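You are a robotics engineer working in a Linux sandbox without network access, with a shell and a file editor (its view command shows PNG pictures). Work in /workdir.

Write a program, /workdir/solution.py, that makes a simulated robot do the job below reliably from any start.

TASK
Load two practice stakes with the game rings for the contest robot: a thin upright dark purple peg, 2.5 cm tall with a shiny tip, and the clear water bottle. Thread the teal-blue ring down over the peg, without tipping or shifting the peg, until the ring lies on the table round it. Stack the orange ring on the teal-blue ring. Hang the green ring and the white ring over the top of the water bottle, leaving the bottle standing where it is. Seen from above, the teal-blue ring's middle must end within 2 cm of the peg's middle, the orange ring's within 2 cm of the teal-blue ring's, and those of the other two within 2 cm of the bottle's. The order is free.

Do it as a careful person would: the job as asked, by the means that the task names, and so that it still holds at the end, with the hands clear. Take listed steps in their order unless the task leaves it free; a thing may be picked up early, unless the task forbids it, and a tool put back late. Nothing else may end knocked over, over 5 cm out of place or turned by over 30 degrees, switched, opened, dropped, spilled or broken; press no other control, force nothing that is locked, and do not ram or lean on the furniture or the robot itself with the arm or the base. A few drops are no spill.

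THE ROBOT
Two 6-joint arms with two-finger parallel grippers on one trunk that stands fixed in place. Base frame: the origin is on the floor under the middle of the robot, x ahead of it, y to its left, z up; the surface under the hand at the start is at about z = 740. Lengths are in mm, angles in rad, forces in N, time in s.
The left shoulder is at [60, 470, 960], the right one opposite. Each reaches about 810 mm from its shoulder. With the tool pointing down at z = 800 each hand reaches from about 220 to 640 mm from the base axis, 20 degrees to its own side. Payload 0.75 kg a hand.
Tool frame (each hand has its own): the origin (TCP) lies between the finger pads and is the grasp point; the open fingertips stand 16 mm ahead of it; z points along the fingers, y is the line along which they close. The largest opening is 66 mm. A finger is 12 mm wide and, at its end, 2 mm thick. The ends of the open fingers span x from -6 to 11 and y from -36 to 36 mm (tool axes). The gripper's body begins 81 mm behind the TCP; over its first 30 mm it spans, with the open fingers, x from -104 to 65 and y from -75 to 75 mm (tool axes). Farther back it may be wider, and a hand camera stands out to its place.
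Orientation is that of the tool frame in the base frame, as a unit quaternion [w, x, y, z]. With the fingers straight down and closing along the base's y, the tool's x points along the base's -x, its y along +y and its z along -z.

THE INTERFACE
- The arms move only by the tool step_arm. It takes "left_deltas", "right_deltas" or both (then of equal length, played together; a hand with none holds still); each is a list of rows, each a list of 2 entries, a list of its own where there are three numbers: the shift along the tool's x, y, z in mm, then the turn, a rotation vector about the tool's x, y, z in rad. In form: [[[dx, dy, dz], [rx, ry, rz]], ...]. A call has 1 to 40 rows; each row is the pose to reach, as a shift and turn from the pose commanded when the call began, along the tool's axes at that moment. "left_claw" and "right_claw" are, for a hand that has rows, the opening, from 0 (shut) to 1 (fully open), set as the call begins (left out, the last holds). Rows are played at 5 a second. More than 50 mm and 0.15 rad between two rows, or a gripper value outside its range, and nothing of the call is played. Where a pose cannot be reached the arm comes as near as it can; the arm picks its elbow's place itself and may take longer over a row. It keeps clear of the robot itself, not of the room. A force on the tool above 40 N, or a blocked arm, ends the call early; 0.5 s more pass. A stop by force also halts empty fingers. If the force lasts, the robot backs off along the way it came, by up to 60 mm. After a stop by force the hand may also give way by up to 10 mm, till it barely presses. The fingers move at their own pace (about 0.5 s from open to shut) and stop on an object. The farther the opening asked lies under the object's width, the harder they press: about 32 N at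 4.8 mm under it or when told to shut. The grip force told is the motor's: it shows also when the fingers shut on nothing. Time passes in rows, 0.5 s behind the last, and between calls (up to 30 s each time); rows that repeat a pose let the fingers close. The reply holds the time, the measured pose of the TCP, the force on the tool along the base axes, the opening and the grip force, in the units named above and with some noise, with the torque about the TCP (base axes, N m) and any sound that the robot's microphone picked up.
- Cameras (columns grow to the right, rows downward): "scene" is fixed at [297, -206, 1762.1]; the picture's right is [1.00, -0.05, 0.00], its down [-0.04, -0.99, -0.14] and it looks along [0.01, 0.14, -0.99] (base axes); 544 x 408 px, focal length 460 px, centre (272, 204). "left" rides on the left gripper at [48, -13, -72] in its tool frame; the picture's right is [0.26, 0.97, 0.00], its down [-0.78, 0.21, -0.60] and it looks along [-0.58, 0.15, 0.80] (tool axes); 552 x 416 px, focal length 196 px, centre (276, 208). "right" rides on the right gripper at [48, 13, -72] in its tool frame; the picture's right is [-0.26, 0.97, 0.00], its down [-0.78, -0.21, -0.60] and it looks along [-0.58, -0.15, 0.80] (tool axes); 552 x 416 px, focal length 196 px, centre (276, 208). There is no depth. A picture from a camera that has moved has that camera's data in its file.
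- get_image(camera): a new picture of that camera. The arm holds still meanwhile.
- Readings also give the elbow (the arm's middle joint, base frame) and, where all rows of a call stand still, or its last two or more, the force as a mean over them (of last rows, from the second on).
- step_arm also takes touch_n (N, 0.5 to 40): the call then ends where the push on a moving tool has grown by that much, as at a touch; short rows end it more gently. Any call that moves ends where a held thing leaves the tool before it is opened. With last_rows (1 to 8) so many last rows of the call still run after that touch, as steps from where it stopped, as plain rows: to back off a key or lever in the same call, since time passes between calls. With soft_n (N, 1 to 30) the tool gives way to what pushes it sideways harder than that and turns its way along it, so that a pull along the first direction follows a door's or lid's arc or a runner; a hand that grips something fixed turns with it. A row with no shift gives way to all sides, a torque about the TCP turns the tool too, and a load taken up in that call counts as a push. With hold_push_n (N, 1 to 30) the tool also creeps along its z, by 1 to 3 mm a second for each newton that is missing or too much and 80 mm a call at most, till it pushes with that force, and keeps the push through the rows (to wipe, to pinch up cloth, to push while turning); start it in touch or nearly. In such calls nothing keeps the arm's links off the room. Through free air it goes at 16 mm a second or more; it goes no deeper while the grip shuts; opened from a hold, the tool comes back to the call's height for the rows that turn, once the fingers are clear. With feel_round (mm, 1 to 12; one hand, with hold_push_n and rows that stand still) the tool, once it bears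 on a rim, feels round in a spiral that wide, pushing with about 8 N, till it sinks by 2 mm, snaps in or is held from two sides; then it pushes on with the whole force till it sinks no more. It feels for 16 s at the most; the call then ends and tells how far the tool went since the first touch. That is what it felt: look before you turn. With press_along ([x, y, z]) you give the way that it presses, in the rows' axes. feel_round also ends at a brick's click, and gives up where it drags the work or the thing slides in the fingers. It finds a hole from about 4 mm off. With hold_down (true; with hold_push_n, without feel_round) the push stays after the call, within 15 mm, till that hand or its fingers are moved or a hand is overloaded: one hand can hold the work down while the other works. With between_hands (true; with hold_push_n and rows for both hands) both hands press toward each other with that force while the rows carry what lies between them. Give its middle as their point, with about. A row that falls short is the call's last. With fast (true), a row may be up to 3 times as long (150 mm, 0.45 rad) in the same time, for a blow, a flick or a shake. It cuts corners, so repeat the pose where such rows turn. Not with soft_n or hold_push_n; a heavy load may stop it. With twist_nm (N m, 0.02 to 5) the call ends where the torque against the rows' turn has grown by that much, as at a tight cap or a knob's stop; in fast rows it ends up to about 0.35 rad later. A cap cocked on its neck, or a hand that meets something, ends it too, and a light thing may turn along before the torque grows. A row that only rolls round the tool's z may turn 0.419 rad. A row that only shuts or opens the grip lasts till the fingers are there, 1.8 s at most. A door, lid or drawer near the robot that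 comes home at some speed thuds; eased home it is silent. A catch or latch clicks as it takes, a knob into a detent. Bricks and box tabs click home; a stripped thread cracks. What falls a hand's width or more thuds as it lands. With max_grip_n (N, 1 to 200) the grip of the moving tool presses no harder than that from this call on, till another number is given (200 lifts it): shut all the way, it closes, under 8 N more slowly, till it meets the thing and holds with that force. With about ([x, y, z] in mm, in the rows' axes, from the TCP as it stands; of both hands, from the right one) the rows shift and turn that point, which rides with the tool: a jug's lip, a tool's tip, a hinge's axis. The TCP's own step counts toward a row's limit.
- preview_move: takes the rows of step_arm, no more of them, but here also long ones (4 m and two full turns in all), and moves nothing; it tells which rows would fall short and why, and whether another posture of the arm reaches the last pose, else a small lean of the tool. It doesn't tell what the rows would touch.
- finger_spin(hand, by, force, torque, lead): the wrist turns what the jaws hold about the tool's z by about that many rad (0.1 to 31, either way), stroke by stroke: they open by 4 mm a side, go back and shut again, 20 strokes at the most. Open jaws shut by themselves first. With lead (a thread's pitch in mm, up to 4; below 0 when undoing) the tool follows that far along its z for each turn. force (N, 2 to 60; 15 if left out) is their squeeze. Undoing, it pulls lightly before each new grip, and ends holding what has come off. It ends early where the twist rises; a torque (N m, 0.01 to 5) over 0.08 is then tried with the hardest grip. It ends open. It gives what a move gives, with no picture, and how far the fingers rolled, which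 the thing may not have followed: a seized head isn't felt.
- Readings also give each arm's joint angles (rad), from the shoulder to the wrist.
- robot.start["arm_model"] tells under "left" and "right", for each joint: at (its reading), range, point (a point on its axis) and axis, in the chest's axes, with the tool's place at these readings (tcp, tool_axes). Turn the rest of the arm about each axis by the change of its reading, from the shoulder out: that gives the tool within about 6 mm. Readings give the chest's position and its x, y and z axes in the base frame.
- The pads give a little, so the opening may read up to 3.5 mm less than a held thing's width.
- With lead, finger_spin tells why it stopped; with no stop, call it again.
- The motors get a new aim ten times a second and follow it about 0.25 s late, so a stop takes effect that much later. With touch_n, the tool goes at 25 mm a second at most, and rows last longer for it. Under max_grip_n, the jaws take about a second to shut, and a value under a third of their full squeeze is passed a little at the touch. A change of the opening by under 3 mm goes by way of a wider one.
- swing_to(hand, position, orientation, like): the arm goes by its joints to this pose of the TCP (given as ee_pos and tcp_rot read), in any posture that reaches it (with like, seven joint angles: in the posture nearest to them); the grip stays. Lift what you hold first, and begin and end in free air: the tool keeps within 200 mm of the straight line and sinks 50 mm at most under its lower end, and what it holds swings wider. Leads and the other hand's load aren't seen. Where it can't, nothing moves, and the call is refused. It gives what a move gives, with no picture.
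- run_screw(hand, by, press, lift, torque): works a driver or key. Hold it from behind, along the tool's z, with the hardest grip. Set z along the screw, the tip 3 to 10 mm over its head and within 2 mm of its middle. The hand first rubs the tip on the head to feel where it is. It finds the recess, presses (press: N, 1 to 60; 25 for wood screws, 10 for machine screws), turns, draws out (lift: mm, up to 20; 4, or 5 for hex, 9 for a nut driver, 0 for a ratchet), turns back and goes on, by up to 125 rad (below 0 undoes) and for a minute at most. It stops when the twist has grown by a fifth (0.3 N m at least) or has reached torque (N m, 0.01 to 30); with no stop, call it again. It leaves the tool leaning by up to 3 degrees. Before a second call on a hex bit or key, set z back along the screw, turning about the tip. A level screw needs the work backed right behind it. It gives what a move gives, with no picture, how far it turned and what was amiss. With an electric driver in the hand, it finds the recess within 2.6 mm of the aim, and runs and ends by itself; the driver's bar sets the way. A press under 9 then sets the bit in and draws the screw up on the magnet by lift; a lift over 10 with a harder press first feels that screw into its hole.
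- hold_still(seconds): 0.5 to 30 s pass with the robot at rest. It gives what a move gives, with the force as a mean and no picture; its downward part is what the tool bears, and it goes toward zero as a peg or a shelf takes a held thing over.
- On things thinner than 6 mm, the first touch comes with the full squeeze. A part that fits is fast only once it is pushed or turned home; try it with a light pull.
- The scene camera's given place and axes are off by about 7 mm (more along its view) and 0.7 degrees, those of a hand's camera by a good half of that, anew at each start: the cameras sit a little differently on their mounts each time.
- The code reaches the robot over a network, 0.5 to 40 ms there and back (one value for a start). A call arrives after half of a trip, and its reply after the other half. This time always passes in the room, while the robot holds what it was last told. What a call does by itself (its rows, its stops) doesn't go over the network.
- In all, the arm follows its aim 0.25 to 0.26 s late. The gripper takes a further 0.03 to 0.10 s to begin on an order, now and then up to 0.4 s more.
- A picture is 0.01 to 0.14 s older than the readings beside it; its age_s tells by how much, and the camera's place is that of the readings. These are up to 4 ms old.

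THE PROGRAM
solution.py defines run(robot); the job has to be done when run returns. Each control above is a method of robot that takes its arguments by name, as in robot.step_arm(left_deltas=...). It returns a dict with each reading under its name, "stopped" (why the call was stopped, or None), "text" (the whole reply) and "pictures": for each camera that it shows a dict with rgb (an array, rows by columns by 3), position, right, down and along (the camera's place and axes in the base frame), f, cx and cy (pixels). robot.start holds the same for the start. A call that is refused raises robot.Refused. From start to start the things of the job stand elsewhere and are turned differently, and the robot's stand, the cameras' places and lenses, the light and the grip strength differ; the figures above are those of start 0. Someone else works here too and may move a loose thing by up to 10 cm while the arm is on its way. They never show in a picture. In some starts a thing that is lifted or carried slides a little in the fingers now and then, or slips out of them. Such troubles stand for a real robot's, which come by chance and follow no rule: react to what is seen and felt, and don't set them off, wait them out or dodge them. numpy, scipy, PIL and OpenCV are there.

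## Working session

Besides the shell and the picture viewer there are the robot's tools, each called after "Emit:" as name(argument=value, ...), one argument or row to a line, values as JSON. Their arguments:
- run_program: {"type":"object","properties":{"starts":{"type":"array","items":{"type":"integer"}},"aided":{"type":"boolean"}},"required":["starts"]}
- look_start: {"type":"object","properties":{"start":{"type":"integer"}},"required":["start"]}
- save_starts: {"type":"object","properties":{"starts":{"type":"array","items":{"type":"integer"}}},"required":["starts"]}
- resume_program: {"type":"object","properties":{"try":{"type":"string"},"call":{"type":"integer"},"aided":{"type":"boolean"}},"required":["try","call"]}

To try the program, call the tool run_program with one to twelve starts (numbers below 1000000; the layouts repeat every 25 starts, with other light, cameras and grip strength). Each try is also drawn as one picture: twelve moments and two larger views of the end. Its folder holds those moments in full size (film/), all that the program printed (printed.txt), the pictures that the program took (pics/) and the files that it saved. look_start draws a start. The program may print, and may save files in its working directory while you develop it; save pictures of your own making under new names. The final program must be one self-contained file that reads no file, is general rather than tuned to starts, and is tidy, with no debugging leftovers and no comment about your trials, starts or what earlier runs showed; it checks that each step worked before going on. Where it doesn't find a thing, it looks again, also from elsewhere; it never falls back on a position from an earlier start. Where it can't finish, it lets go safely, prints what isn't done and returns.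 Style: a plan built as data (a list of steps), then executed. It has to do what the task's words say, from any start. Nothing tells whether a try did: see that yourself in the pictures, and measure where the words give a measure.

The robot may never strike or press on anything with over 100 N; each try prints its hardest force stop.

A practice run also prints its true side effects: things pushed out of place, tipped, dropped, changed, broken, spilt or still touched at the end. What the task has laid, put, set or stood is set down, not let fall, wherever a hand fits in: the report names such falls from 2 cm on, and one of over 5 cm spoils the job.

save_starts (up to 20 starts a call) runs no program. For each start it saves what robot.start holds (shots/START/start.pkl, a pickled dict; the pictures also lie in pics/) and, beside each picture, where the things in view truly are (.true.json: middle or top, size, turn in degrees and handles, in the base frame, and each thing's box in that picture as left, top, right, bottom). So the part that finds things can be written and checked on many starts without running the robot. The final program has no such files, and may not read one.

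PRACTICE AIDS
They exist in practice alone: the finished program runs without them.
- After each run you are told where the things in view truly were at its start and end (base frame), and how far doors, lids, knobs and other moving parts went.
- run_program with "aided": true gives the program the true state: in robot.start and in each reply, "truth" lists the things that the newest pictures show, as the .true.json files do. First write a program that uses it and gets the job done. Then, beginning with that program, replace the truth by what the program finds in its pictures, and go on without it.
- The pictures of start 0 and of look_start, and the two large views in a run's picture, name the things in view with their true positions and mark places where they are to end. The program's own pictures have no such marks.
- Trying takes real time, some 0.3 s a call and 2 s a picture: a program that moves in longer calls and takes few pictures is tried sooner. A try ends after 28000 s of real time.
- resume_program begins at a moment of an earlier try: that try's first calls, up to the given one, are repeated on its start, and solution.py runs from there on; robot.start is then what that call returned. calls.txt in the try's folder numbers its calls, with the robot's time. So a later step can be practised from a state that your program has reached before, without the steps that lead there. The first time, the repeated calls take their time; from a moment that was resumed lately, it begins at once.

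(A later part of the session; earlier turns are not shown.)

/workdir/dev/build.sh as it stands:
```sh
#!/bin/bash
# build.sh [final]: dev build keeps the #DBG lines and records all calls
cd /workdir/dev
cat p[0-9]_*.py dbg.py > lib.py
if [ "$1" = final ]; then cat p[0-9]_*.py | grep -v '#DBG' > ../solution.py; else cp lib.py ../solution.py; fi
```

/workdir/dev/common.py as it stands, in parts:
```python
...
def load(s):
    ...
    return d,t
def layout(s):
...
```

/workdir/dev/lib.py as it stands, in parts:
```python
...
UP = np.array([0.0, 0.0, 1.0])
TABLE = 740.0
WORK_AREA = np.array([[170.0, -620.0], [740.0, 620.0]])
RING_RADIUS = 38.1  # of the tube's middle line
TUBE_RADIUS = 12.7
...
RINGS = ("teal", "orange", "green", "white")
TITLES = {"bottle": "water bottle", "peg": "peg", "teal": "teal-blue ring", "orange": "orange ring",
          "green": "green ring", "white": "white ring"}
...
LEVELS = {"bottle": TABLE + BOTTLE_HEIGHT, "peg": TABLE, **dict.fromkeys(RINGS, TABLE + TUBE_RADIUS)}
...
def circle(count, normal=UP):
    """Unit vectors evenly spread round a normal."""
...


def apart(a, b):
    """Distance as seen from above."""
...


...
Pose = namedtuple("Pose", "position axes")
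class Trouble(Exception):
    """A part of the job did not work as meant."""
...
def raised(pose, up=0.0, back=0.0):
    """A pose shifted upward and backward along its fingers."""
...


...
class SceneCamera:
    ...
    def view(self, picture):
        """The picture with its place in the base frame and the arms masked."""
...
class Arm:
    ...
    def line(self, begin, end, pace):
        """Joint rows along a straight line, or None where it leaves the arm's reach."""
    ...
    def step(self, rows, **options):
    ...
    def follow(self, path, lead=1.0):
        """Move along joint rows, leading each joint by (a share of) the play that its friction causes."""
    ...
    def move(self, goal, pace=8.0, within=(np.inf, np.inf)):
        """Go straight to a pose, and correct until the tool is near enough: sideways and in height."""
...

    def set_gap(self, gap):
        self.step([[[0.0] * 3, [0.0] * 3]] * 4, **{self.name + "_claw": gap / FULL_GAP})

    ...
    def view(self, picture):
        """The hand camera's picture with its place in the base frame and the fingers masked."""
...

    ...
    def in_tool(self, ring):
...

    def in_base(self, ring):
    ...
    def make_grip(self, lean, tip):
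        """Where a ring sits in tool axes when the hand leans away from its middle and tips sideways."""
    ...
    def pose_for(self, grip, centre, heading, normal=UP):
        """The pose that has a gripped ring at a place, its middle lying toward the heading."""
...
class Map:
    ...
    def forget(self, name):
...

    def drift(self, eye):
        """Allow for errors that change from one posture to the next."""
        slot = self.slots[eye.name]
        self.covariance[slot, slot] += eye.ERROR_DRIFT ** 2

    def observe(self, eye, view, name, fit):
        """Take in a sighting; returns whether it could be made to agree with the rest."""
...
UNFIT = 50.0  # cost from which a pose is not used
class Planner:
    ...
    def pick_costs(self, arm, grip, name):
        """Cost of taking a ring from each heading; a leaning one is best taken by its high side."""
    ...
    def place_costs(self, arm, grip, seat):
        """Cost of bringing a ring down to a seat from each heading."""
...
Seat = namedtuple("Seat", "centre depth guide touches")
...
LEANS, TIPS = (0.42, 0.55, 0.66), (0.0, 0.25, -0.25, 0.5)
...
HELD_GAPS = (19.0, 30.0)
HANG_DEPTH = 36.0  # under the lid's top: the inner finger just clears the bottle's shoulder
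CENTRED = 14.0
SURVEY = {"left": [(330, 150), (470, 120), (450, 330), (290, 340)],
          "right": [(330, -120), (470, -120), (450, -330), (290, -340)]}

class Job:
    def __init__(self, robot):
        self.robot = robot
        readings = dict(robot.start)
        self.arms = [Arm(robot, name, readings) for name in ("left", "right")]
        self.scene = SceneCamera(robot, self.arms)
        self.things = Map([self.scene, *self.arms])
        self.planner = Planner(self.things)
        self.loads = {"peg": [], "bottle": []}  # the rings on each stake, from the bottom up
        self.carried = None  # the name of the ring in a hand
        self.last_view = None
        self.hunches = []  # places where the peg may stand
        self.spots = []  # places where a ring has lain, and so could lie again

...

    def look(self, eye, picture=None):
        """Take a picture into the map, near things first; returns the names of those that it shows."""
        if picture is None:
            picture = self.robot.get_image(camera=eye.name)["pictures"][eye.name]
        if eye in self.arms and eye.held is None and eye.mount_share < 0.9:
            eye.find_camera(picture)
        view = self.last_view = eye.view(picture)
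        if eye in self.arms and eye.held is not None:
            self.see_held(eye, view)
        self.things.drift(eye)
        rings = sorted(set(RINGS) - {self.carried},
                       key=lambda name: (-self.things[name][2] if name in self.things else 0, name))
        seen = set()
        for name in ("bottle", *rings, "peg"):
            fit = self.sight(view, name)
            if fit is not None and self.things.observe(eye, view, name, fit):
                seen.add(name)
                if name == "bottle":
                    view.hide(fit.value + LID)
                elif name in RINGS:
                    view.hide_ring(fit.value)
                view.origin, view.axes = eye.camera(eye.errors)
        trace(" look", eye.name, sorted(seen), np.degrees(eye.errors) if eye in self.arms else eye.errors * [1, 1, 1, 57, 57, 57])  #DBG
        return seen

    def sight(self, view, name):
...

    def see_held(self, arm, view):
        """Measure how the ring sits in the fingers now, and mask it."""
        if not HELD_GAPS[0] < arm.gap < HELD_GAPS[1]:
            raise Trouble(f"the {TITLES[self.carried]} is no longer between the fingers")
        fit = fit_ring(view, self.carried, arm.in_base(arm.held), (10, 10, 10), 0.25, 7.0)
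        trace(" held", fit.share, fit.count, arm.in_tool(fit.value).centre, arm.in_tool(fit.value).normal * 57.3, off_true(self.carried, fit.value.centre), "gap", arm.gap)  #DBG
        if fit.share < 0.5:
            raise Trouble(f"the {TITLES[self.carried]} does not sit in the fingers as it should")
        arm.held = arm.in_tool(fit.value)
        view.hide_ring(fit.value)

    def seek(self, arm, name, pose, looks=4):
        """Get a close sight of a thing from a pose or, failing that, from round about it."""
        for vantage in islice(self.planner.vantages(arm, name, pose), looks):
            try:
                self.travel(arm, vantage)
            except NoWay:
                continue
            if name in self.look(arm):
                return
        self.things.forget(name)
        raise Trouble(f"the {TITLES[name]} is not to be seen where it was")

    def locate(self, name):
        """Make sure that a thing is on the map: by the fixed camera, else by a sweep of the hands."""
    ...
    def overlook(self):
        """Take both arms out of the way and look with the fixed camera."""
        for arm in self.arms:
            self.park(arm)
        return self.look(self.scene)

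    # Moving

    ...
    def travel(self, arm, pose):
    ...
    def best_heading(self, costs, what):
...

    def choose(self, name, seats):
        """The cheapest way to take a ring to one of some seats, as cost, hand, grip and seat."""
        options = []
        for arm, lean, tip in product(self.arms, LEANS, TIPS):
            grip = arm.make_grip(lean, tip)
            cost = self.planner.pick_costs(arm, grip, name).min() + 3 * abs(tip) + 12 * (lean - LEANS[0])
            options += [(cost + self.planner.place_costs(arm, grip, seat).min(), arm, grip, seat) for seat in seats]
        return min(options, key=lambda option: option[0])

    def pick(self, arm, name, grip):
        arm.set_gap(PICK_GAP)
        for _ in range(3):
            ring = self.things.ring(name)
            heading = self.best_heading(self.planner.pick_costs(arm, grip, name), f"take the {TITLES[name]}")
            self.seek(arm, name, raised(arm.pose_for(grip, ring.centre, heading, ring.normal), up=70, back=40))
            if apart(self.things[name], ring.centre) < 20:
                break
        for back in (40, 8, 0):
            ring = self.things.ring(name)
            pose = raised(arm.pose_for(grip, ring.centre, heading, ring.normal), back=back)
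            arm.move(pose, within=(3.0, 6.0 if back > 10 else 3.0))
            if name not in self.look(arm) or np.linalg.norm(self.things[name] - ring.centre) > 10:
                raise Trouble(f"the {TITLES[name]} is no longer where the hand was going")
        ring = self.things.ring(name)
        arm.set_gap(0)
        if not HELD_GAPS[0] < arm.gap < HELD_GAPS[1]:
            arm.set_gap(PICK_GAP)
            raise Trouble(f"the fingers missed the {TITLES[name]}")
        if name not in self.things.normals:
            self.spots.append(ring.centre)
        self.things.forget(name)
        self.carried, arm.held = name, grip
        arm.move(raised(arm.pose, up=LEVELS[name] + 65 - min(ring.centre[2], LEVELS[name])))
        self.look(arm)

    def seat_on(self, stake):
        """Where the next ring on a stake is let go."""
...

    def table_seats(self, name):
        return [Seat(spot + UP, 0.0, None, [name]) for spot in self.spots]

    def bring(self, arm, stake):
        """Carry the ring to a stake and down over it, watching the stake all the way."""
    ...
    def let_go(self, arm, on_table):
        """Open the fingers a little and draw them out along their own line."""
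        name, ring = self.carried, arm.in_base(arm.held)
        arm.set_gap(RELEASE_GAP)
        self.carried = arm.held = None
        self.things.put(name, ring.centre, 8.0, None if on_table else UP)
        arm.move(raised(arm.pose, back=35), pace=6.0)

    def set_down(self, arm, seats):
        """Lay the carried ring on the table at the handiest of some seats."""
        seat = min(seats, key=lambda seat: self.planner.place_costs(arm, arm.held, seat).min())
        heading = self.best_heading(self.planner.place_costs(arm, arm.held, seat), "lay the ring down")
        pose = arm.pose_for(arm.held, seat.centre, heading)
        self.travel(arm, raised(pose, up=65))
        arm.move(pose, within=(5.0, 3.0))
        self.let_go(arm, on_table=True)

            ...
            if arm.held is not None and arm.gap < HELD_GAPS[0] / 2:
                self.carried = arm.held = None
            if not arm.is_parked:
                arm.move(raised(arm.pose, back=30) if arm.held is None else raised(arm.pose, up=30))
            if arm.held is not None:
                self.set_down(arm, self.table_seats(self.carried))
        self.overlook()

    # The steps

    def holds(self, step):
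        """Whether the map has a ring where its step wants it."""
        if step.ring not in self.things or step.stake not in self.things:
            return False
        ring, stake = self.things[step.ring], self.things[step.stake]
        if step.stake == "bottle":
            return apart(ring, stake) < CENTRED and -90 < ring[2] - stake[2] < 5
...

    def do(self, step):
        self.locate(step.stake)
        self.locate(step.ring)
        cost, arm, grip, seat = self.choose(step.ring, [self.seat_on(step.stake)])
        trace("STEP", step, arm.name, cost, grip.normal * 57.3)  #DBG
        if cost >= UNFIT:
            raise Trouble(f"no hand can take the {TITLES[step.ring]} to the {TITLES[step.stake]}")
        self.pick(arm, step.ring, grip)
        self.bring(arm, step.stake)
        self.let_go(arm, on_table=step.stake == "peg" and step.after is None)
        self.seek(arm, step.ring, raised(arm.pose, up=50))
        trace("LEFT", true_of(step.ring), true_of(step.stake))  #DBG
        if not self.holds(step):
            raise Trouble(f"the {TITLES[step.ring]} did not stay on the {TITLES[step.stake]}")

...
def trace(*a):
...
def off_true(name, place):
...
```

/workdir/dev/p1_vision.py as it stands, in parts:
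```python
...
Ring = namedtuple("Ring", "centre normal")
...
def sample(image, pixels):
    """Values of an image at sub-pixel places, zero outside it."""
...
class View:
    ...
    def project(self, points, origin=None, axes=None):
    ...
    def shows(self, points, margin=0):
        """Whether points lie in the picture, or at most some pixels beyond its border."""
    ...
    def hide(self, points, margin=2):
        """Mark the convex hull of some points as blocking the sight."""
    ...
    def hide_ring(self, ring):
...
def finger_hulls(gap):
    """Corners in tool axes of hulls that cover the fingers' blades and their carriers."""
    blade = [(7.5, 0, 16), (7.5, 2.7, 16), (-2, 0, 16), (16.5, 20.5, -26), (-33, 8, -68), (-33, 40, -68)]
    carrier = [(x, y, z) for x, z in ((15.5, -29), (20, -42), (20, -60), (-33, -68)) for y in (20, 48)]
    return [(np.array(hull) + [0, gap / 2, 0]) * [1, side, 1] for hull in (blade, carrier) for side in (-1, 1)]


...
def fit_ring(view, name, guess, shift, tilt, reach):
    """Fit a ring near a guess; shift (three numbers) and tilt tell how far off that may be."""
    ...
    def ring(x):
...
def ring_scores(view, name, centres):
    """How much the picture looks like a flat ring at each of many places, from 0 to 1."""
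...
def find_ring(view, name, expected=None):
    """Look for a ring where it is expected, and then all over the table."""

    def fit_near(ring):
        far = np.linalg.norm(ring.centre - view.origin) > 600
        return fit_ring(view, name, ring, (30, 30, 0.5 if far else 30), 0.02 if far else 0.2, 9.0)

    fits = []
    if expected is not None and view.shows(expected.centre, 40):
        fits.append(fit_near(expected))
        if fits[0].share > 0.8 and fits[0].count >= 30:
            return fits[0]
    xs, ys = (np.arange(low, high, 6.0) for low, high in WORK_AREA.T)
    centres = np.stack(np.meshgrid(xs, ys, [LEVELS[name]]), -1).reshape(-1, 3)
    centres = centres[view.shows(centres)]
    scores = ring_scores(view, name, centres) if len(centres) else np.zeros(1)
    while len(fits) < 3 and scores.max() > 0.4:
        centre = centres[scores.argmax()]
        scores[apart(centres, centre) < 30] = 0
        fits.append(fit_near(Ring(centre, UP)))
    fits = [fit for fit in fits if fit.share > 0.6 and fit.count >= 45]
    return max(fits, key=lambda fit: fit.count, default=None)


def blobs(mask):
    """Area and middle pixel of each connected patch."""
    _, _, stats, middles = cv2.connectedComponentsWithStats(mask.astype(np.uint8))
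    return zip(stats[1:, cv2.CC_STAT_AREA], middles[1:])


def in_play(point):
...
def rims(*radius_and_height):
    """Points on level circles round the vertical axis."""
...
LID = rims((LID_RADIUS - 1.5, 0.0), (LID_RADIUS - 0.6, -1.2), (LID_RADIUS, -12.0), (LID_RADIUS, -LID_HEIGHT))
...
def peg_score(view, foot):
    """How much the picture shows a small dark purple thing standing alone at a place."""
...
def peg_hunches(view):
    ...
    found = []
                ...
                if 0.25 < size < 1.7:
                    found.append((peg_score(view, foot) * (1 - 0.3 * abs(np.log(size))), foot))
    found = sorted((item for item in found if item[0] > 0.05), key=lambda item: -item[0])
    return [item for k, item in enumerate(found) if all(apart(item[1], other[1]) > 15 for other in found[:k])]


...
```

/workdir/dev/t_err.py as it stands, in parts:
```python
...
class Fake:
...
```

View /workdir/dev/h.png

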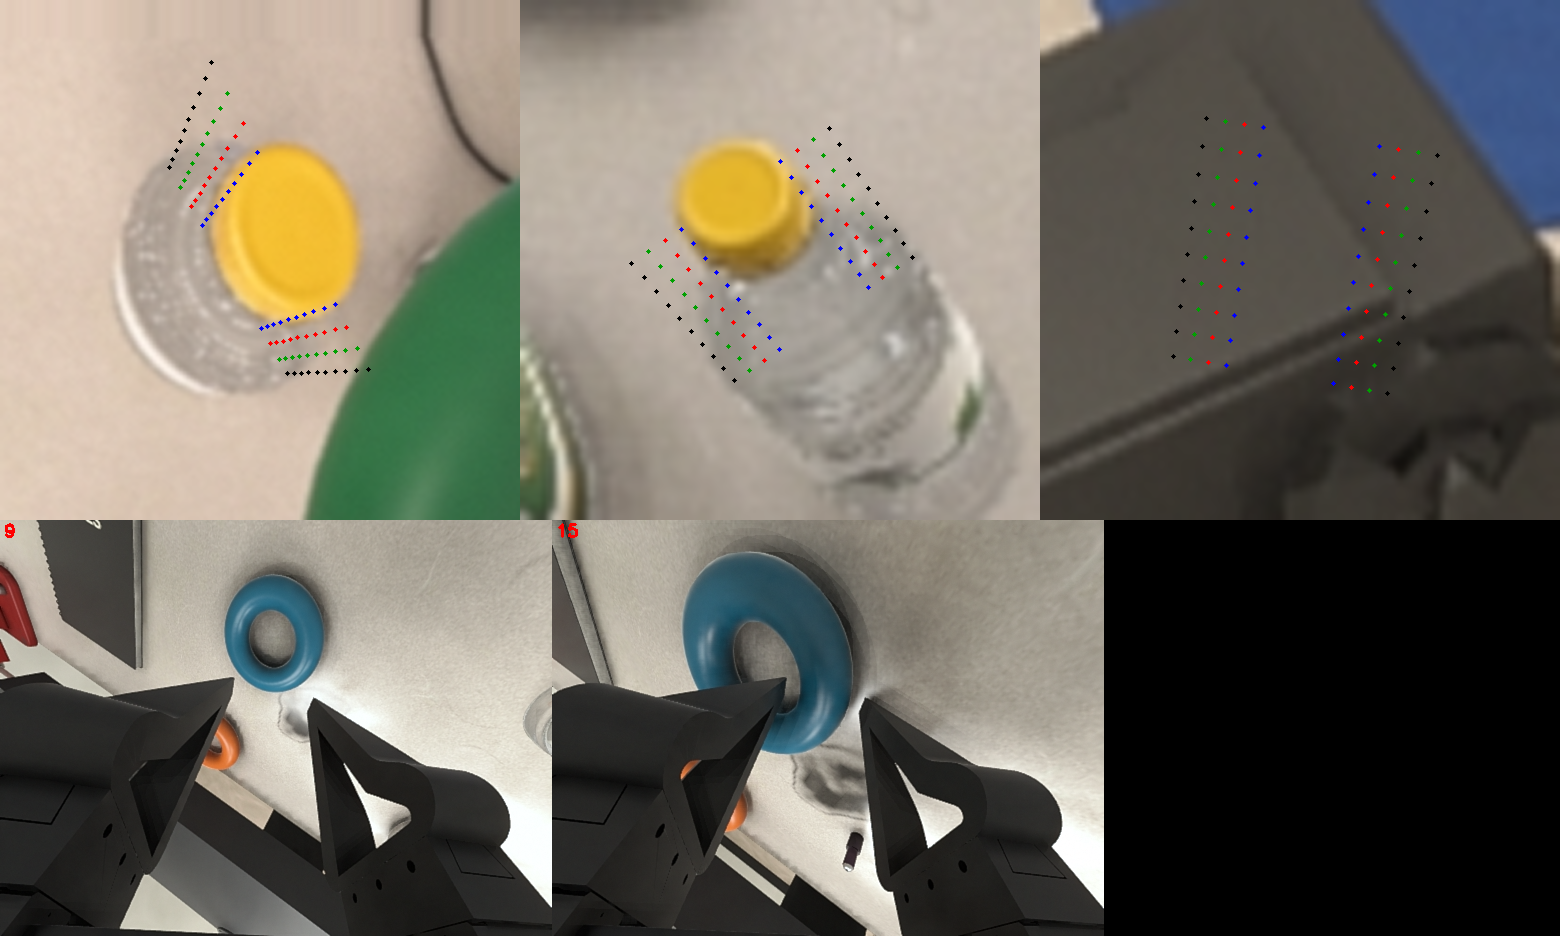

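```bash
cd /workdir/dev && python - <<'EOF'
s=open('p1_vision.py').read()
old=s[s.index("    fits = []\n    if expected is not None and view.shows(expected.centre, 40)"):s.index("def blobs")]
new='''    fits = []
    if expected is not None and view.shows(expected.centre, 40):
        fit = fit_near(expected)
        if fit.share > 0.8 and fit.count >= 30:
            return fit
        if fit.share > 0.6 and fit.count >= 45 and np.linalg.norm(fit.value.centre - expected.centre) < 12:
            fits.append(fit)
    xs, ys = (np.arange(low, high, 6.0) for low, high in WORK_AREA.T)
    centres = np.stack(np.meshgrid(xs, ys, [LEVELS[name]]), -1).reshape(-1, 3)
    centres = centres[view.shows(centres)]
    scores = ring_scores(view, name, centres) if len(centres) else np.zeros(1)
    share, count = (0.8, 60) if name == "white" else (0.6, 45)  # stains can look like the white ring
    for _ in range(3):
        if scores.max() > 0.4:
            centre = centres[scores.argmax()]
            scores[apart(centres, centre) < 30] = 0
            fit = fit_near(Ring(centre, UP))
            if fit.share > share and fit.count >= count:
                fits.append(fit)
    return max(fits, key=lambda fit: fit.count, default=None)


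'''
s=s.replace(old,new)
s+='''

def bare_spots(view):
    """Places where the table is bare and a ring could lie."""
    xs, ys = np.arange(270.0, 560.0, 40.0), np.arange(-300.0, 301.0, 40.0)
    spots = np.stack(np.meshgrid(xs, ys, [TABLE]), -1).reshape(-1, 3)
    rough = cv2.morphologyEx(view.value, cv2.MORPH_GRADIENT, None)
    bare = view.clear * (view.value > 0.6) * (view.saturation < 0.25) * (rough < 0.13)
    disc = rims(*((radius, 0) for radius in (8, 22, 36, 50, 66)))
    return spots[sample(bare, view.project(spots[:, None] + disc)).mean(1) > 0.99] + TUBE_RADIUS * UP
'''
open('p1_vision.py','w').write(s)

s=open('p3_room.py').read()
s=s.replace('''    def drift(self, eye):''','''    def shift(self, name, way):
        self.state[self.slots[name]] += way

    def drift(self, eye):''')
open('p3_room.py','w').write(s)

s=open('p4_job.py').read()
s=s.replace("HANG_DEPTH = 36.0","HANG_DEPTH = 47.0")
s=s.replace("self.spots = []  # places where a ring has lain, and so could lie again","self.spots = []  # places where a ring could be laid down")
s=s.replace('''            fit = self.sight(view, name)
            if fit is not None and self.things.observe(eye, view, name, fit):
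                seen.add(name)
                if name == "bottle":
                    view.hide(fit.value + LID)
''','''            fit = self.sight(view, name)
            if fit is not None and self.things.observe(eye, view, name, fit):
                seen.add(name)
                if name == "bottle":
                    view.hide(fit.value + LID)
                    self.follow_bottle()
''')
s=s.replace('''    def see_held(self''','''    def follow_bottle(self):
        """If the bottle has been moved, expect its rings to have gone with it."""
        for name in self.loads["bottle"]:
            if name in self.things and apart(self.things[name], self.things["bottle"]) > CENTRED:
                self.things.shift(name, (self.things["bottle"] - self.things[name]) * [1, 1, 0])

    def see_held(self''')
s=s.replace('''        return self.look(self.scene)
''','''        self.look(self.scene)
        self.spots = list(bare_spots(self.last_view))
''')
old=s[s.index("    def choose(self"):s.index("    def pick(self")]
new='''    def choose(self, name, seats):
        """The cheapest way to take a ring to one of some seats, as hand, grip and seat; None if there is none."""
        best, least = None, UNFIT
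        for arm, lean, tip in product(self.arms, LEANS, TIPS):
            grip = arm.make_grip(lean, tip)
            taking = self.planner.pick_costs(arm, grip, name).min() + 3 * abs(tip) + 12 * (lean - LEANS[0])
            for seat in seats if taking < least else []:
                cost = taking + self.planner.place_costs(arm, grip, seat).min()
                if cost < least:
                    best, least = (arm, grip, seat), cost
        trace(" choose", name, least, best and (best[0].name, best[1].normal * 57.3))  #DBG
        return best

'''
s=s.replace(old,new)
s=s.replace('''        if name not in self.things.normals:
            self.spots.append(ring.centre)
        self.things.forget(name)
''','''        self.things.forget(name)
''')
s=s.replace('''    def table_seats(self, name):
        return [Seat(spot + UP, 0.0, None, [name]) for spot in self.spots]
''','''    def table_seats(self, arms):
        """Places on the bare table, well away from the peg, those first that one of some hands reaches best."""
        seats = [Seat(spot + UP, 0.0, None, []) for spot in self.spots
                 if "peg" not in self.things or apart(spot, self.things["peg"]) > ROOM_FOR_RING + 15]
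        return sorted(seats, key=lambda seat: min(self.ease(arm, seat) for arm in arms))

    def ease(self, arm, seat):
        """The least cost for a hand of reaching a seat, with the ring that it holds or with any grip."""
        grips = [arm.held] if arm.held else [arm.make_grip(LEANS[0], tip) for tip in TIPS]
        return min(self.planner.place_costs(arm, grip, seat).min() for grip in grips)
''')
old=s[s.index("    def set_down(self"):s.index("    # The steps")]
new='''    def set_down(self, arm, seat):
        heading = self.best_heading(self.planner.place_costs(arm, arm.held, seat), "lay the ring down")
        self.travel(arm, raised(arm.pose_for(arm.held, seat.centre, heading), up=65))
        self.look(arm, strict=False)
        arm.move(arm.pose_for(arm.held, seat.centre, heading), within=(5.0, 3.0))
        self.let_go(arm, on_table=True)

    def relocate(self, name, arms):
        """Move a ring to a bare place on the table that one of some hands reaches."""
        self.overlook()
        seats = [seat for seat in self.table_seats(arms) if min(self.ease(arm, seat) for arm in arms) < 8]
        way = self.choose(name, sorted(seats, key=lambda seat: abs(seat.centre[1]))[:10])
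        if way is None:
            raise Trouble(f"no hand can move the {TITLES[name]} to a better place")
        arm, grip, seat = way
        self.pick(arm, name, grip)
        self.set_down(arm, seat)

    def recover(self):
        """After trouble: draw back, look at the table anew, and lay down what is still held."""
        for arm in self.arms:
            if arm.held is not None:
                arm.set_gap(0)
            if arm.held is not None and arm.gap < HELD_GAPS[0] / 2:
                self.carried = arm.held = None
            if not arm.is_parked:
                arm.withdraw(raised(arm.pose, back=30) if arm.held is None else raised(arm.pose, up=30))
        self.overlook()
        for arm in self.arms:
            for seat in self.table_seats([arm])[:1] if arm.held else []:
                self.set_down(arm, seat)

'''
s=s.replace(old,new)
old=s[s.index("    def do(self"):s.index("        self.bring(arm, step.stake)")]
new='''    def make_room(self, step):
        """Take loose rings away from where the first ring is to lie round the peg."""
        for name in RINGS if step.stake == "peg" and step.after is None else []:
            if name != step.ring and name in self.things and name not in self.loads["bottle"]:
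                if apart(self.things[name], self.things["peg"]) < ROOM_FOR_RING:
                    self.relocate(name, self.arms)

    def take(self, step):
        """Get a step's ring into a hand that reaches its stake, if need be by way of the other hand."""
        self.locate(step.ring)
        seat = self.seat_on(step.stake)
        way = self.choose(step.ring, [seat])
        takers = [arm for arm in self.arms if way is None and self.ease(arm, seat) < UNFIT]
        if takers:
            self.relocate(step.ring, takers)
            way = self.choose(step.ring, [seat])
        if way is None:
            raise Trouble(f"no hand can take the {TITLES[step.ring]} to the {TITLES[step.stake]}")
        arm, grip, _ = way
        self.pick(arm, step.ring, grip)
        return arm

    def do(self, step):
        trace("STEP", step)  #DBG
        if self.carried:
            raise Trouble(f"the {TITLES[self.carried]} is still in the hand")
        self.locate(step.stake)
        self.make_room(step)
        arm = self.take(step)
'''
s=s.replace(old,new)
s=s.replace("CENTRED = 14.0\n","CENTRED = 14.0\nROOM_FOR_RING = 2 * (RING_RADIUS + TUBE_RADIUS) + 5\n")
s=s.replace('''    def look(self, eye, picture=None):''','''    def look(self, eye, picture=None, strict=True):''')
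s=s.replace("            self.see_held(eye, view)\n","            self.see_held(eye, view, strict)\n")
old=s[s.index("    def see_held(self"):s.index("    def seek(self")]
new='''    def see_held(self, arm, view, strict):
        """Measure how the ring sits in the fingers now, and mask it. If strict, it has to sit well."""
        fits = [fit_ring(view, self.carried, arm.in_base(arm.held), (10, 10, 10), 0.25, 7.0)]
        if fits[0].share < 0.85:
            fits += [fit_ring(view, self.carried, arm.in_base(arm.make_grip(lean, tip)), (15, 15, 15), 0.4, 10.0)
                     for lean, tip in product((0.15, 0.45, 0.75), (-0.4, 0.0, 0.4))]
        fit = max(fits, key=lambda fit: fit.count * fit.share)
        trace(" held", fit.share, fit.count, arm.in_tool(fit.value).centre, arm.in_tool(fit.value).normal * 57.3, off_true(self.carried, fit.value.centre), "gap", arm.gap)  #DBG
        if fit.share > 0.6:
            arm.held = arm.in_tool(fit.value)
        if strict and not (fit.share > 0.6 and HELD_GAPS[0] < arm.gap < HELD_GAPS[1]):
            raise Trouble(f"the {TITLES[self.carried]} does not sit in the fingers as it should")
        view.hide_ring(arm.in_base(arm.held))

'''
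s=s.replace(old,new)
open('p4_job.py','w').write(s)

s=open('p2_arm.py').read()
s=s.replace('''    def set_gap(self, gap):''','''    def withdraw(self, goal):
        """Go straight toward a pose as far as the arm's reach allows."""
        begin = self.pose
        for share in (1.0, 0.6, 0.3):
            path = self.line(begin, Pose(begin.position + share * (goal.position - begin.position), goal.axes), 6.0)
            if path is not None:
                return self.follow(path)

    def set_gap(self, gap):''')
open('p2_arm.py','w').write(s)
s=open('p4_job.py').read()
s=s.replace("        arm.move(raised(arm.pose, back=35), pace=6.0)","        arm.withdraw(raised(arm.pose, back=35))")
open('p4_job.py','w').write(s)
EOF
./build.sh && python t_start.py 2>&1 | awk '/--|None|nan/' | head; cat > t_bare.py <<'EOF'
import sys,time; sys.path.insert(0,'/workdir/dev')
from common import *
import lib; from lib import *
from t_err import Fake
lib.trace=lambda *a:None
ims=[]
for s in range(25):
    d,t=load(s); job=Job(Fake(d)); pic=d['pictures']['scene']; job.look(job.scene,pic); v=job.last_view; sp=bare_spots(v); print(len(sp),end=' ')
    if s in(0,3,7,10,13,21):
        im=pic['rgb'].copy()
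        for p in sp: cv2.polylines(im,[v.project(p+51*circle(24)).astype(np.int32)],True,(255,0,0),1)
        ims.append(cv2.resize(im,(480,360)))
job.spots=list(sp); t=time.time(); x=job.table_seats(job.arms); print(time.time()-t)
cv2.imwrite('h.png',np.vstack([np.hstack(ims[:3]),np.hstack(ims[3:])])[...,::-1])
EOF
python t_bare.py; python t_start.py | cut -c1-50 | paste - - | head -21
```

```text
21 18 24 33 22 21 6 21 17 16 9 9 28 15 3 26 33 23 7 15 20 17 1 9 21 0.5361790657043457
 0 b   6 t   6 o   6 g   7 w   5 peg   4 v0.34 tru	 1 b   3 t   3 o   3 g   2 w   2 peg 235 v0.26 tru
 2 b   7 t   6 o   6 g   5 w   3 peg   7 v0.31 tru	 3 b   4 t   2 o   3 g   3 w   3 peg   8 v0.60 tru
 4 b   - t   4 o   2 g   6 w   4 peg   9 v0.94 tru	 5 b   8 t   8 o   9 g  10 w   9 peg 349 v0.34 tru
 6 b   8 t  16 o  13 g  14 w  12 peg  22 v0.82 tru	 7 b   1 t   3 o   4 g   3 w   3 peg  14 v0.98 tru
 8 b   6 t   3 o   7 g  14 w  10 peg   3 v0.54 tru	 9 b   9 t   9 o   7 g  14 w  10 peg   8 v0.35 tru
10 b   7 t   7 o   5 g   8 w   7 peg  14 v0.35 tru	11 b   8 t   9 o   9 g   5 w   7 peg 289 v0.54 tru
12 b   3 t   5 o   5 g   5 w   5 peg   3 v0.50 tru	13 b   9 t   9 o   8 g   9 w   9 peg   8 v0.42 tru
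14 b   5 t   5 o   5 g   4 w   1 peg   9 v0.39 tru	15 b  10 t   9 o   9 g  14 w  11 peg  12 v0.54 tru
16 b  11 t  16 o  15 g  13 w  11 peg  26 v0.53 tru	17 b   3 t   4 o   2 g   4 w   3 peg   7 v0.61 tru
18 b   3 t   6 o   5 g   4 w   4 peg  12 v0.72 tru	19 b   7 t  12 o   8 g   4 w   6 [ 1.3  0.1  0.1 -
20 b   6 t  13 o  11 g  12 w  10 peg   9 v0.81 tru	21 b   4 t   2 o   3 g   5 w   4 peg 373 v0.31 tru
22 b  10 t  12 o  10 g   8 w   9 peg  15 v0.35 tru	23 b   9 t  11 o   9 g   9 w   8 [-1.5  0.1  0.1  
24 b   3 t  12 o   3 g   6 w   4 peg   8 v0.21 tru	25 b   4 t   5 o   5 g   8 w   5 peg 482 v0.40 tru
26 b   7 t   7 o   6 g   6 w   6 peg   7 v0.52 tru	27 b   2 t   2 o   5 g   4 w   2 peg   8 v0.50 tru
28 b   4 t   7 o   7 g   6 w   5 peg   5 v0.76 tru	29 b   6 t   7 o   5 g   7 w   7 peg   7 v0.37 tru
30 b   8 t   9 o   6 g   8 w   7 peg   9 v0.51 tru	31 b   9 t  15 o  12 g  13 w  12 peg  12 v0.43 tru
32 b   5 t   6 o   5 g   4 w   4 peg  24 v0.90 tru	33 b   5 t   6 o   5 g   7 w   7 peg  20 v0.55 tru
34 b  13 t  13 o  12 g  15 w  14 peg  12 v0.33 tru	35 b   2 t   2 o   1 g   1 w   2 peg  11 v0.82 tru
36 b   8 t   4 o   4 g  10 w   8 peg   8 v0.67 tru	37 b   0 t   5 o   5 g   2 w   4 peg   2 v0.73 tru
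38 b   1 t   2 o   3 g   0 w   1 peg 340 v0.27 tru	39 b   4 t   5 o   5 g   3 w   1 peg   7 v0.52 tru
42.153040409088135	
```

View /workdir/dev/h.png

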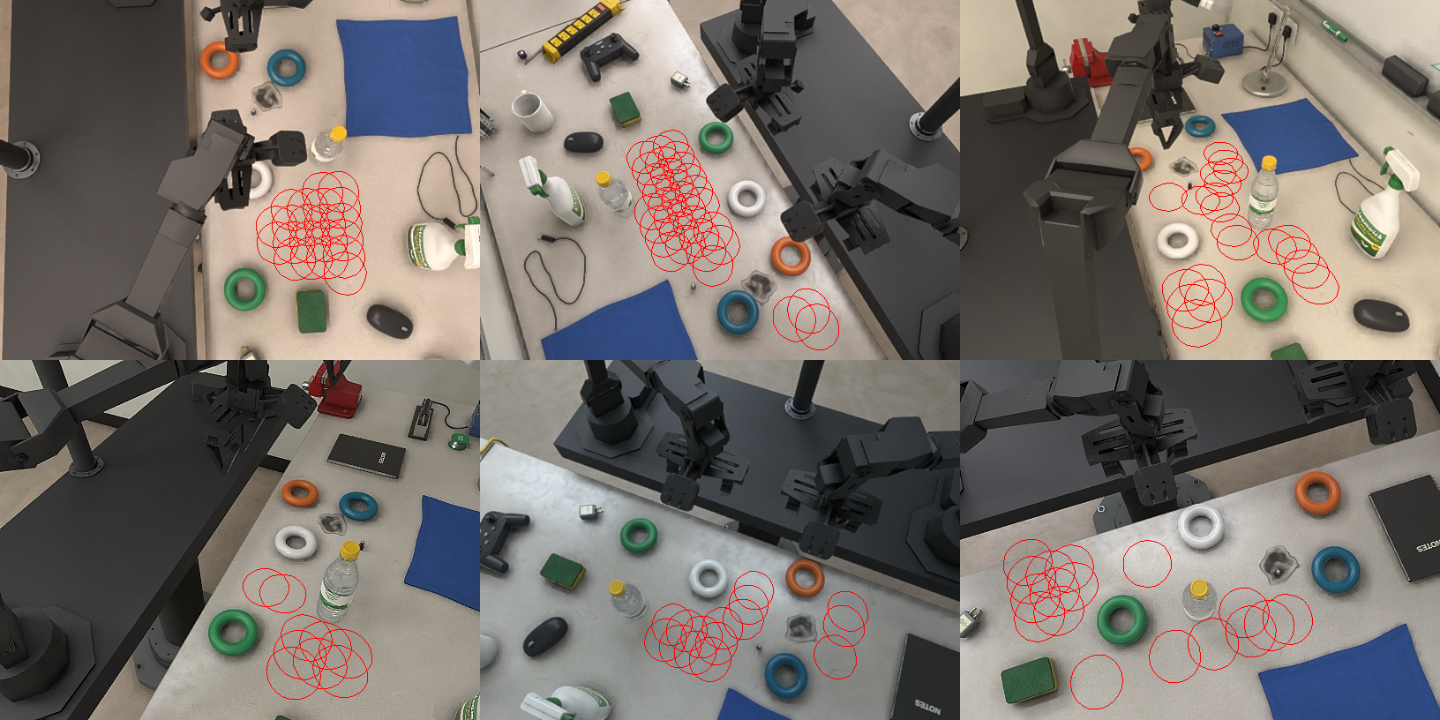

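```bash
cd /workdir/dev && cat t_start.py | head -30; cat > t_h.py <<'EOF'
import sys,time; sys.path.insert(0,'/workdir/dev')
from common import *
import lib; from lib import *
from t_err import Fake
lib.trace=lambda *a:None
ims=[]
for s in (1,5,19,21,23,25,38):
    d,t=load(s); job=Job(Fake(d)); L=layout(s); row=[]
    for eye in (job.scene,*job.arms):
        n=len(job.hunches); pic=d['pictures'][eye.name]; job.look(eye,pic); v=job.last_view
        print(s,eye.name,[(round(float(h[0]),2),int(apart(h[1],L['peg']))) for h in job.hunches[n:]],end=' ')
        px=v.project(L['peg']+10*UP); im=(pic['rgb']*(0.6+.4*v.clear[...,None])).astype(np.uint8)
        row.append(cv2.resize(cv2.getRectSubPix(im,(50,50),tuple(np.clip(px,0,400+150))),(200,200),interpolation=cv2.INTER_CUBIC))
    print(); ims.append(np.vstack(row))
cv2.imwrite('h.png',np.hstack(ims)[...,::-1])
EOF
python t_h.py
```

```text
import sys,time; sys.path.insert(0,'/workdir/dev')
from common import *
import lib; from lib import *
from t_err import Fake
lib.trace=lambda *a:None
t0=time.time()
for s in range(40):
    d,t=load(s); L=layout(s); job=Job(Fake(d))
    for eye in (job.scene,*job.arms): job.look(eye,d['pictures'][eye.name])
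    line=f'{s:2}'
    for n in ('bottle',*RINGS): line+=f' {n[0]} '+(f'{apart(job.things[n],L[n]):3.0f}' if n in job.things else '  -')
    if job.hunches and 'peg' in L:
        sc,ft=(np.array(c) for c in zip(*job.hunches)); v=(cdist(ft,ft)<35)@sc**2+sc**2; e=apart(ft,L['peg'])
        line+=f' peg {e[v.argmax()]:3.0f} v{v.max():.2f} true v{v[e<35].max(initial=0):.2f} rival{v[e>=35].max(initial=0):.2f}'
    print(line,np.degrees(job.arms[0].errors),np.degrees(job.arms[1].errors))
print(time.time()-t0)
1 scene [(0.23, 12), (0.19, 455), (0.1, 218), (0.08, 364)] 1 left [(0.32, 164), (0.06, 153), (0.05, 212)] 1 right [(0.36, 235), (0.07, 586)] 
5 scene [(0.35, 12), (0.27, 563), (0.1, 307), (0.1, 90)] 5 left [(0.31, 8), (0.29, 335), (0.13, 243), (0.06, 89)] 5 right [(0.36, 349), (0.07, 458)] Traceback (most recent call last):
  File "/workdir/dev/t_h.py", line 11, in <module>
    print(s,eye.name,[(round(float(h[0]),2),int(apart(h[1],L['peg']))) for h in job.hunches[n:]],end=' ')
                                                           ~^^^^^^^
KeyError: 'peg'
```

View /workdir/dev/h.png

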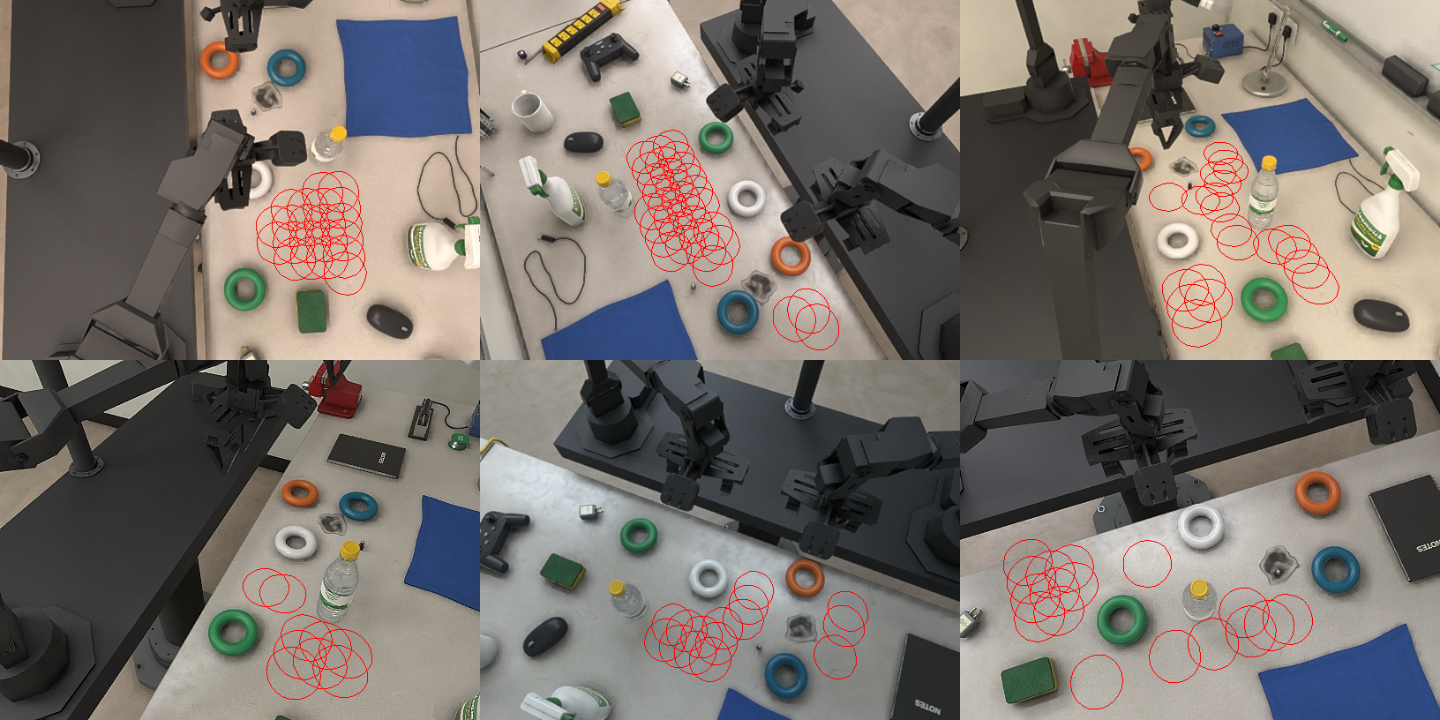

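```bash
cd /workdir/dev && cat > t_h.py <<'EOF'
import sys,time; sys.path.insert(0,'/workdir/dev')
from common import *
import lib; from lib import *
from t_err import Fake
lib.trace=lambda *a:None
ims=[]
for s in (1,5,11,21,25,38):
    d,t=load(s); job=Job(Fake(d)); L=layout(s); row=[]
    for eye in (job.scene,*job.arms):
        n=len(job.hunches); pic=d['pictures'][eye.name]; job.look(eye,pic); v=job.last_view
        print(s,eye.name[0],[(round(float(h[0]),2),int(apart(h[1],L['peg']))) for h in job.hunches[n:n+3]],end=' ')
        bad=[h[1] for h in job.hunches[n:] if apart(h[1],L['peg'])>35]
        for p in (L['peg'],bad[0] if bad else L['peg']):
            px=v.project(p+10*UP); im=(pic['rgb']*(0.6+.4*v.clear[...,None])).astype(np.uint8)
            row.append(cv2.resize(cv2.getRectSubPix(im,(44,44),tuple(np.clip(px,0,400+150))),(176,176),interpolation=cv2.INTER_CUBIC))
    print(); ims.append(np.hstack(row))
cv2.imwrite('h.png',np.vstack(ims)[...,::-1])
EOF
python t_h.py
```

```text
1 s [(0.23, 12), (0.19, 455), (0.1, 218)] 1 l [(0.32, 164), (0.06, 153), (0.05, 212)] 1 r [(0.36, 235), (0.07, 586)] 
5 s [(0.35, 12), (0.27, 563), (0.1, 307)] 5 l [(0.31, 8), (0.29, 335), (0.13, 243)] 5 r [(0.36, 349), (0.07, 458)] 
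11 s [(0.52, 288), (0.2, 138), (0.15, 22)] 11 l [(0.43, 5), (0.35, 363), (0.17, 304)] 11 r [(0.1, 192), (0.1, 316), (0.05, 120)] 
21 s [(0.16, 4), (0.1, 264), (0.05, 123)] 21 l [(0.4, 373), (0.22, 5), (0.18, 253)] 21 r [(0.19, 591), (0.16, 3), (0.08, 494)] 
25 s [(0.28, 179), (0.16, 13), (0.13, 423)] 25 l [(0.45, 481), (0.28, 11), (0.08, 118)] 25 r [(0.43, 313), (0.38, 2), (0.11, 391)] 
38 s [(0.21, 4), (0.12, 107), (0.1, 390)] 38 l [(0.37, 340), (0.31, 6), (0.07, 163)] 38 r [(0.35, 252), (0.19, 403), (0.12, 531)] 
```

View /workdir/dev/h.png

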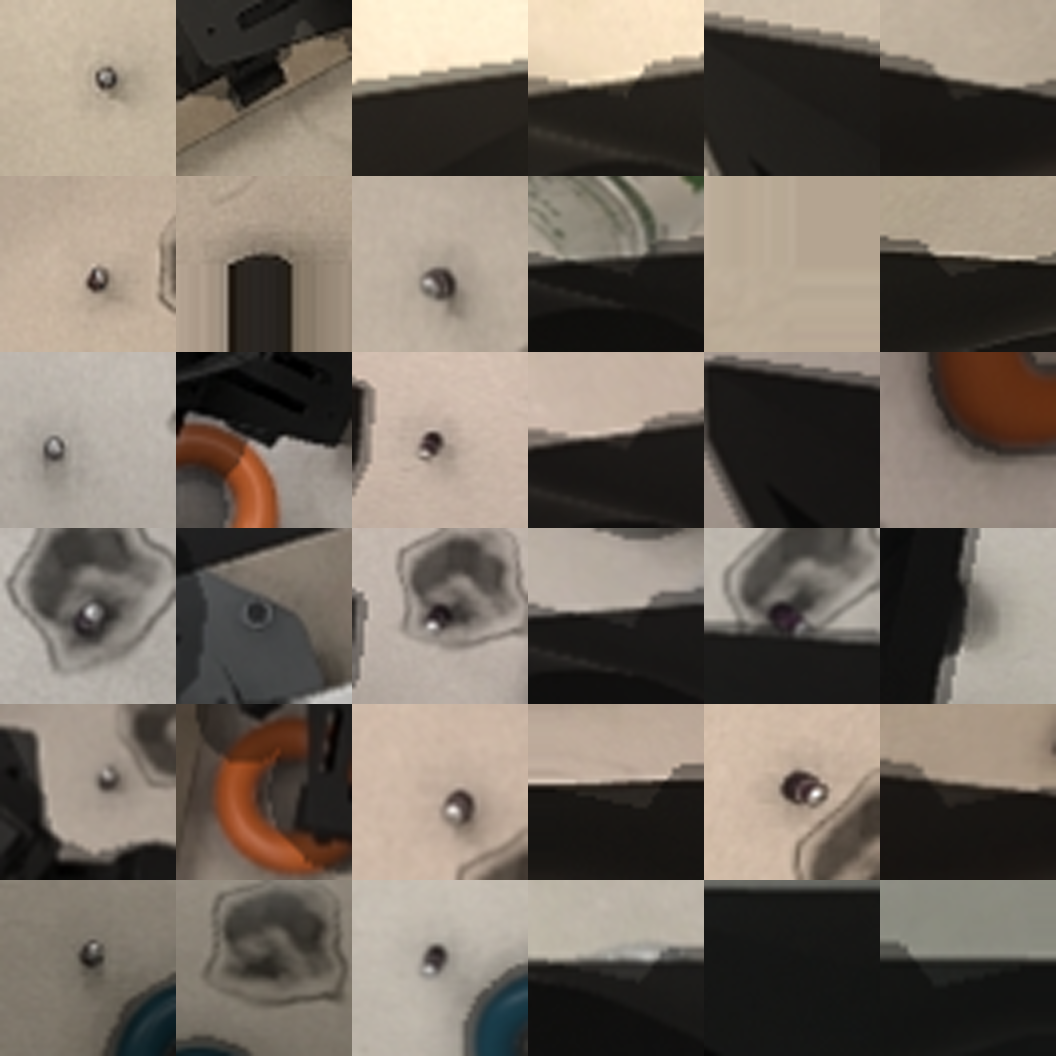

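```bash
cd /workdir/dev && python - <<'EOF'
s=open('p1_vision.py').read()
s=s.replace("(16.5, 20.5, -26)","(19.5, 26, -38)")
s=s.replace('''                    found.append((peg_score(view, foot) * (1 - 0.3 * abs(np.log(size))), foot))
''','''                    in_sight = sample(view.clear, pixel + 1.3 * np.sqrt(area) * circle(12)[None, :, :2]).mean()
                    found.append((peg_score(view, foot) * (1 - 0.3 * abs(np.log(size))) * in_sight, foot))
''')
open('p1_vision.py','w').write(s)
EOF
./build.sh; python t_start.py | grep -o "^..\|peg.*rival...." | paste -s | sed 's/\t/ /g; s/  */ /g; s/ v[0-9.]* true v/ /g; s/rival/r/g; s/peg //g' | fold -w 200
```

```text
 0 4 0.34 r0.10 1 12 0.11 r0.02 2 7 0.31 r0.11 3 8 0.60 r0.06 4 9 0.94 r0.06 5 13 0.33 r0.05 6 22 0.82 r0.09 7 14 0.97 r0.09 8 3 0.20 r0.04 9 15 0.28 r0.05 10 14 0.16 r0.02 11 5 0.39 r0.11 12 3 0.50 r
0.03 13 8 0.42 r0.09 14 9 0.39 r0.08 15 11 0.32 r0.05 16 26 0.53 r0.12 17 7 0.61 r0.04 18 12 0.72 r0.05 19 20 9 0.29 r0.08 21 5 0.14 r0.07 22 15 0.35 r0.07 23 24 8 0.21 r0.05 25 3 0.39 r0.05 26 7 0.52
 r0.05 27 8 0.50 r0.07 28 5 0.76 r0.08 29 7 0.37 r0.09 30 9 0.51 r0.06 31 12 0.43 r0.04 32 24 0.90 r0.04 33 20 0.55 r0.04 34 8 0.21 r0.05 35 11 0.82 r0.03 36 8 0.37 r0.03 37 2 0.66 r0.08 38 7 0.24 r0.
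07 39 7 0.52 r0.08 39
```

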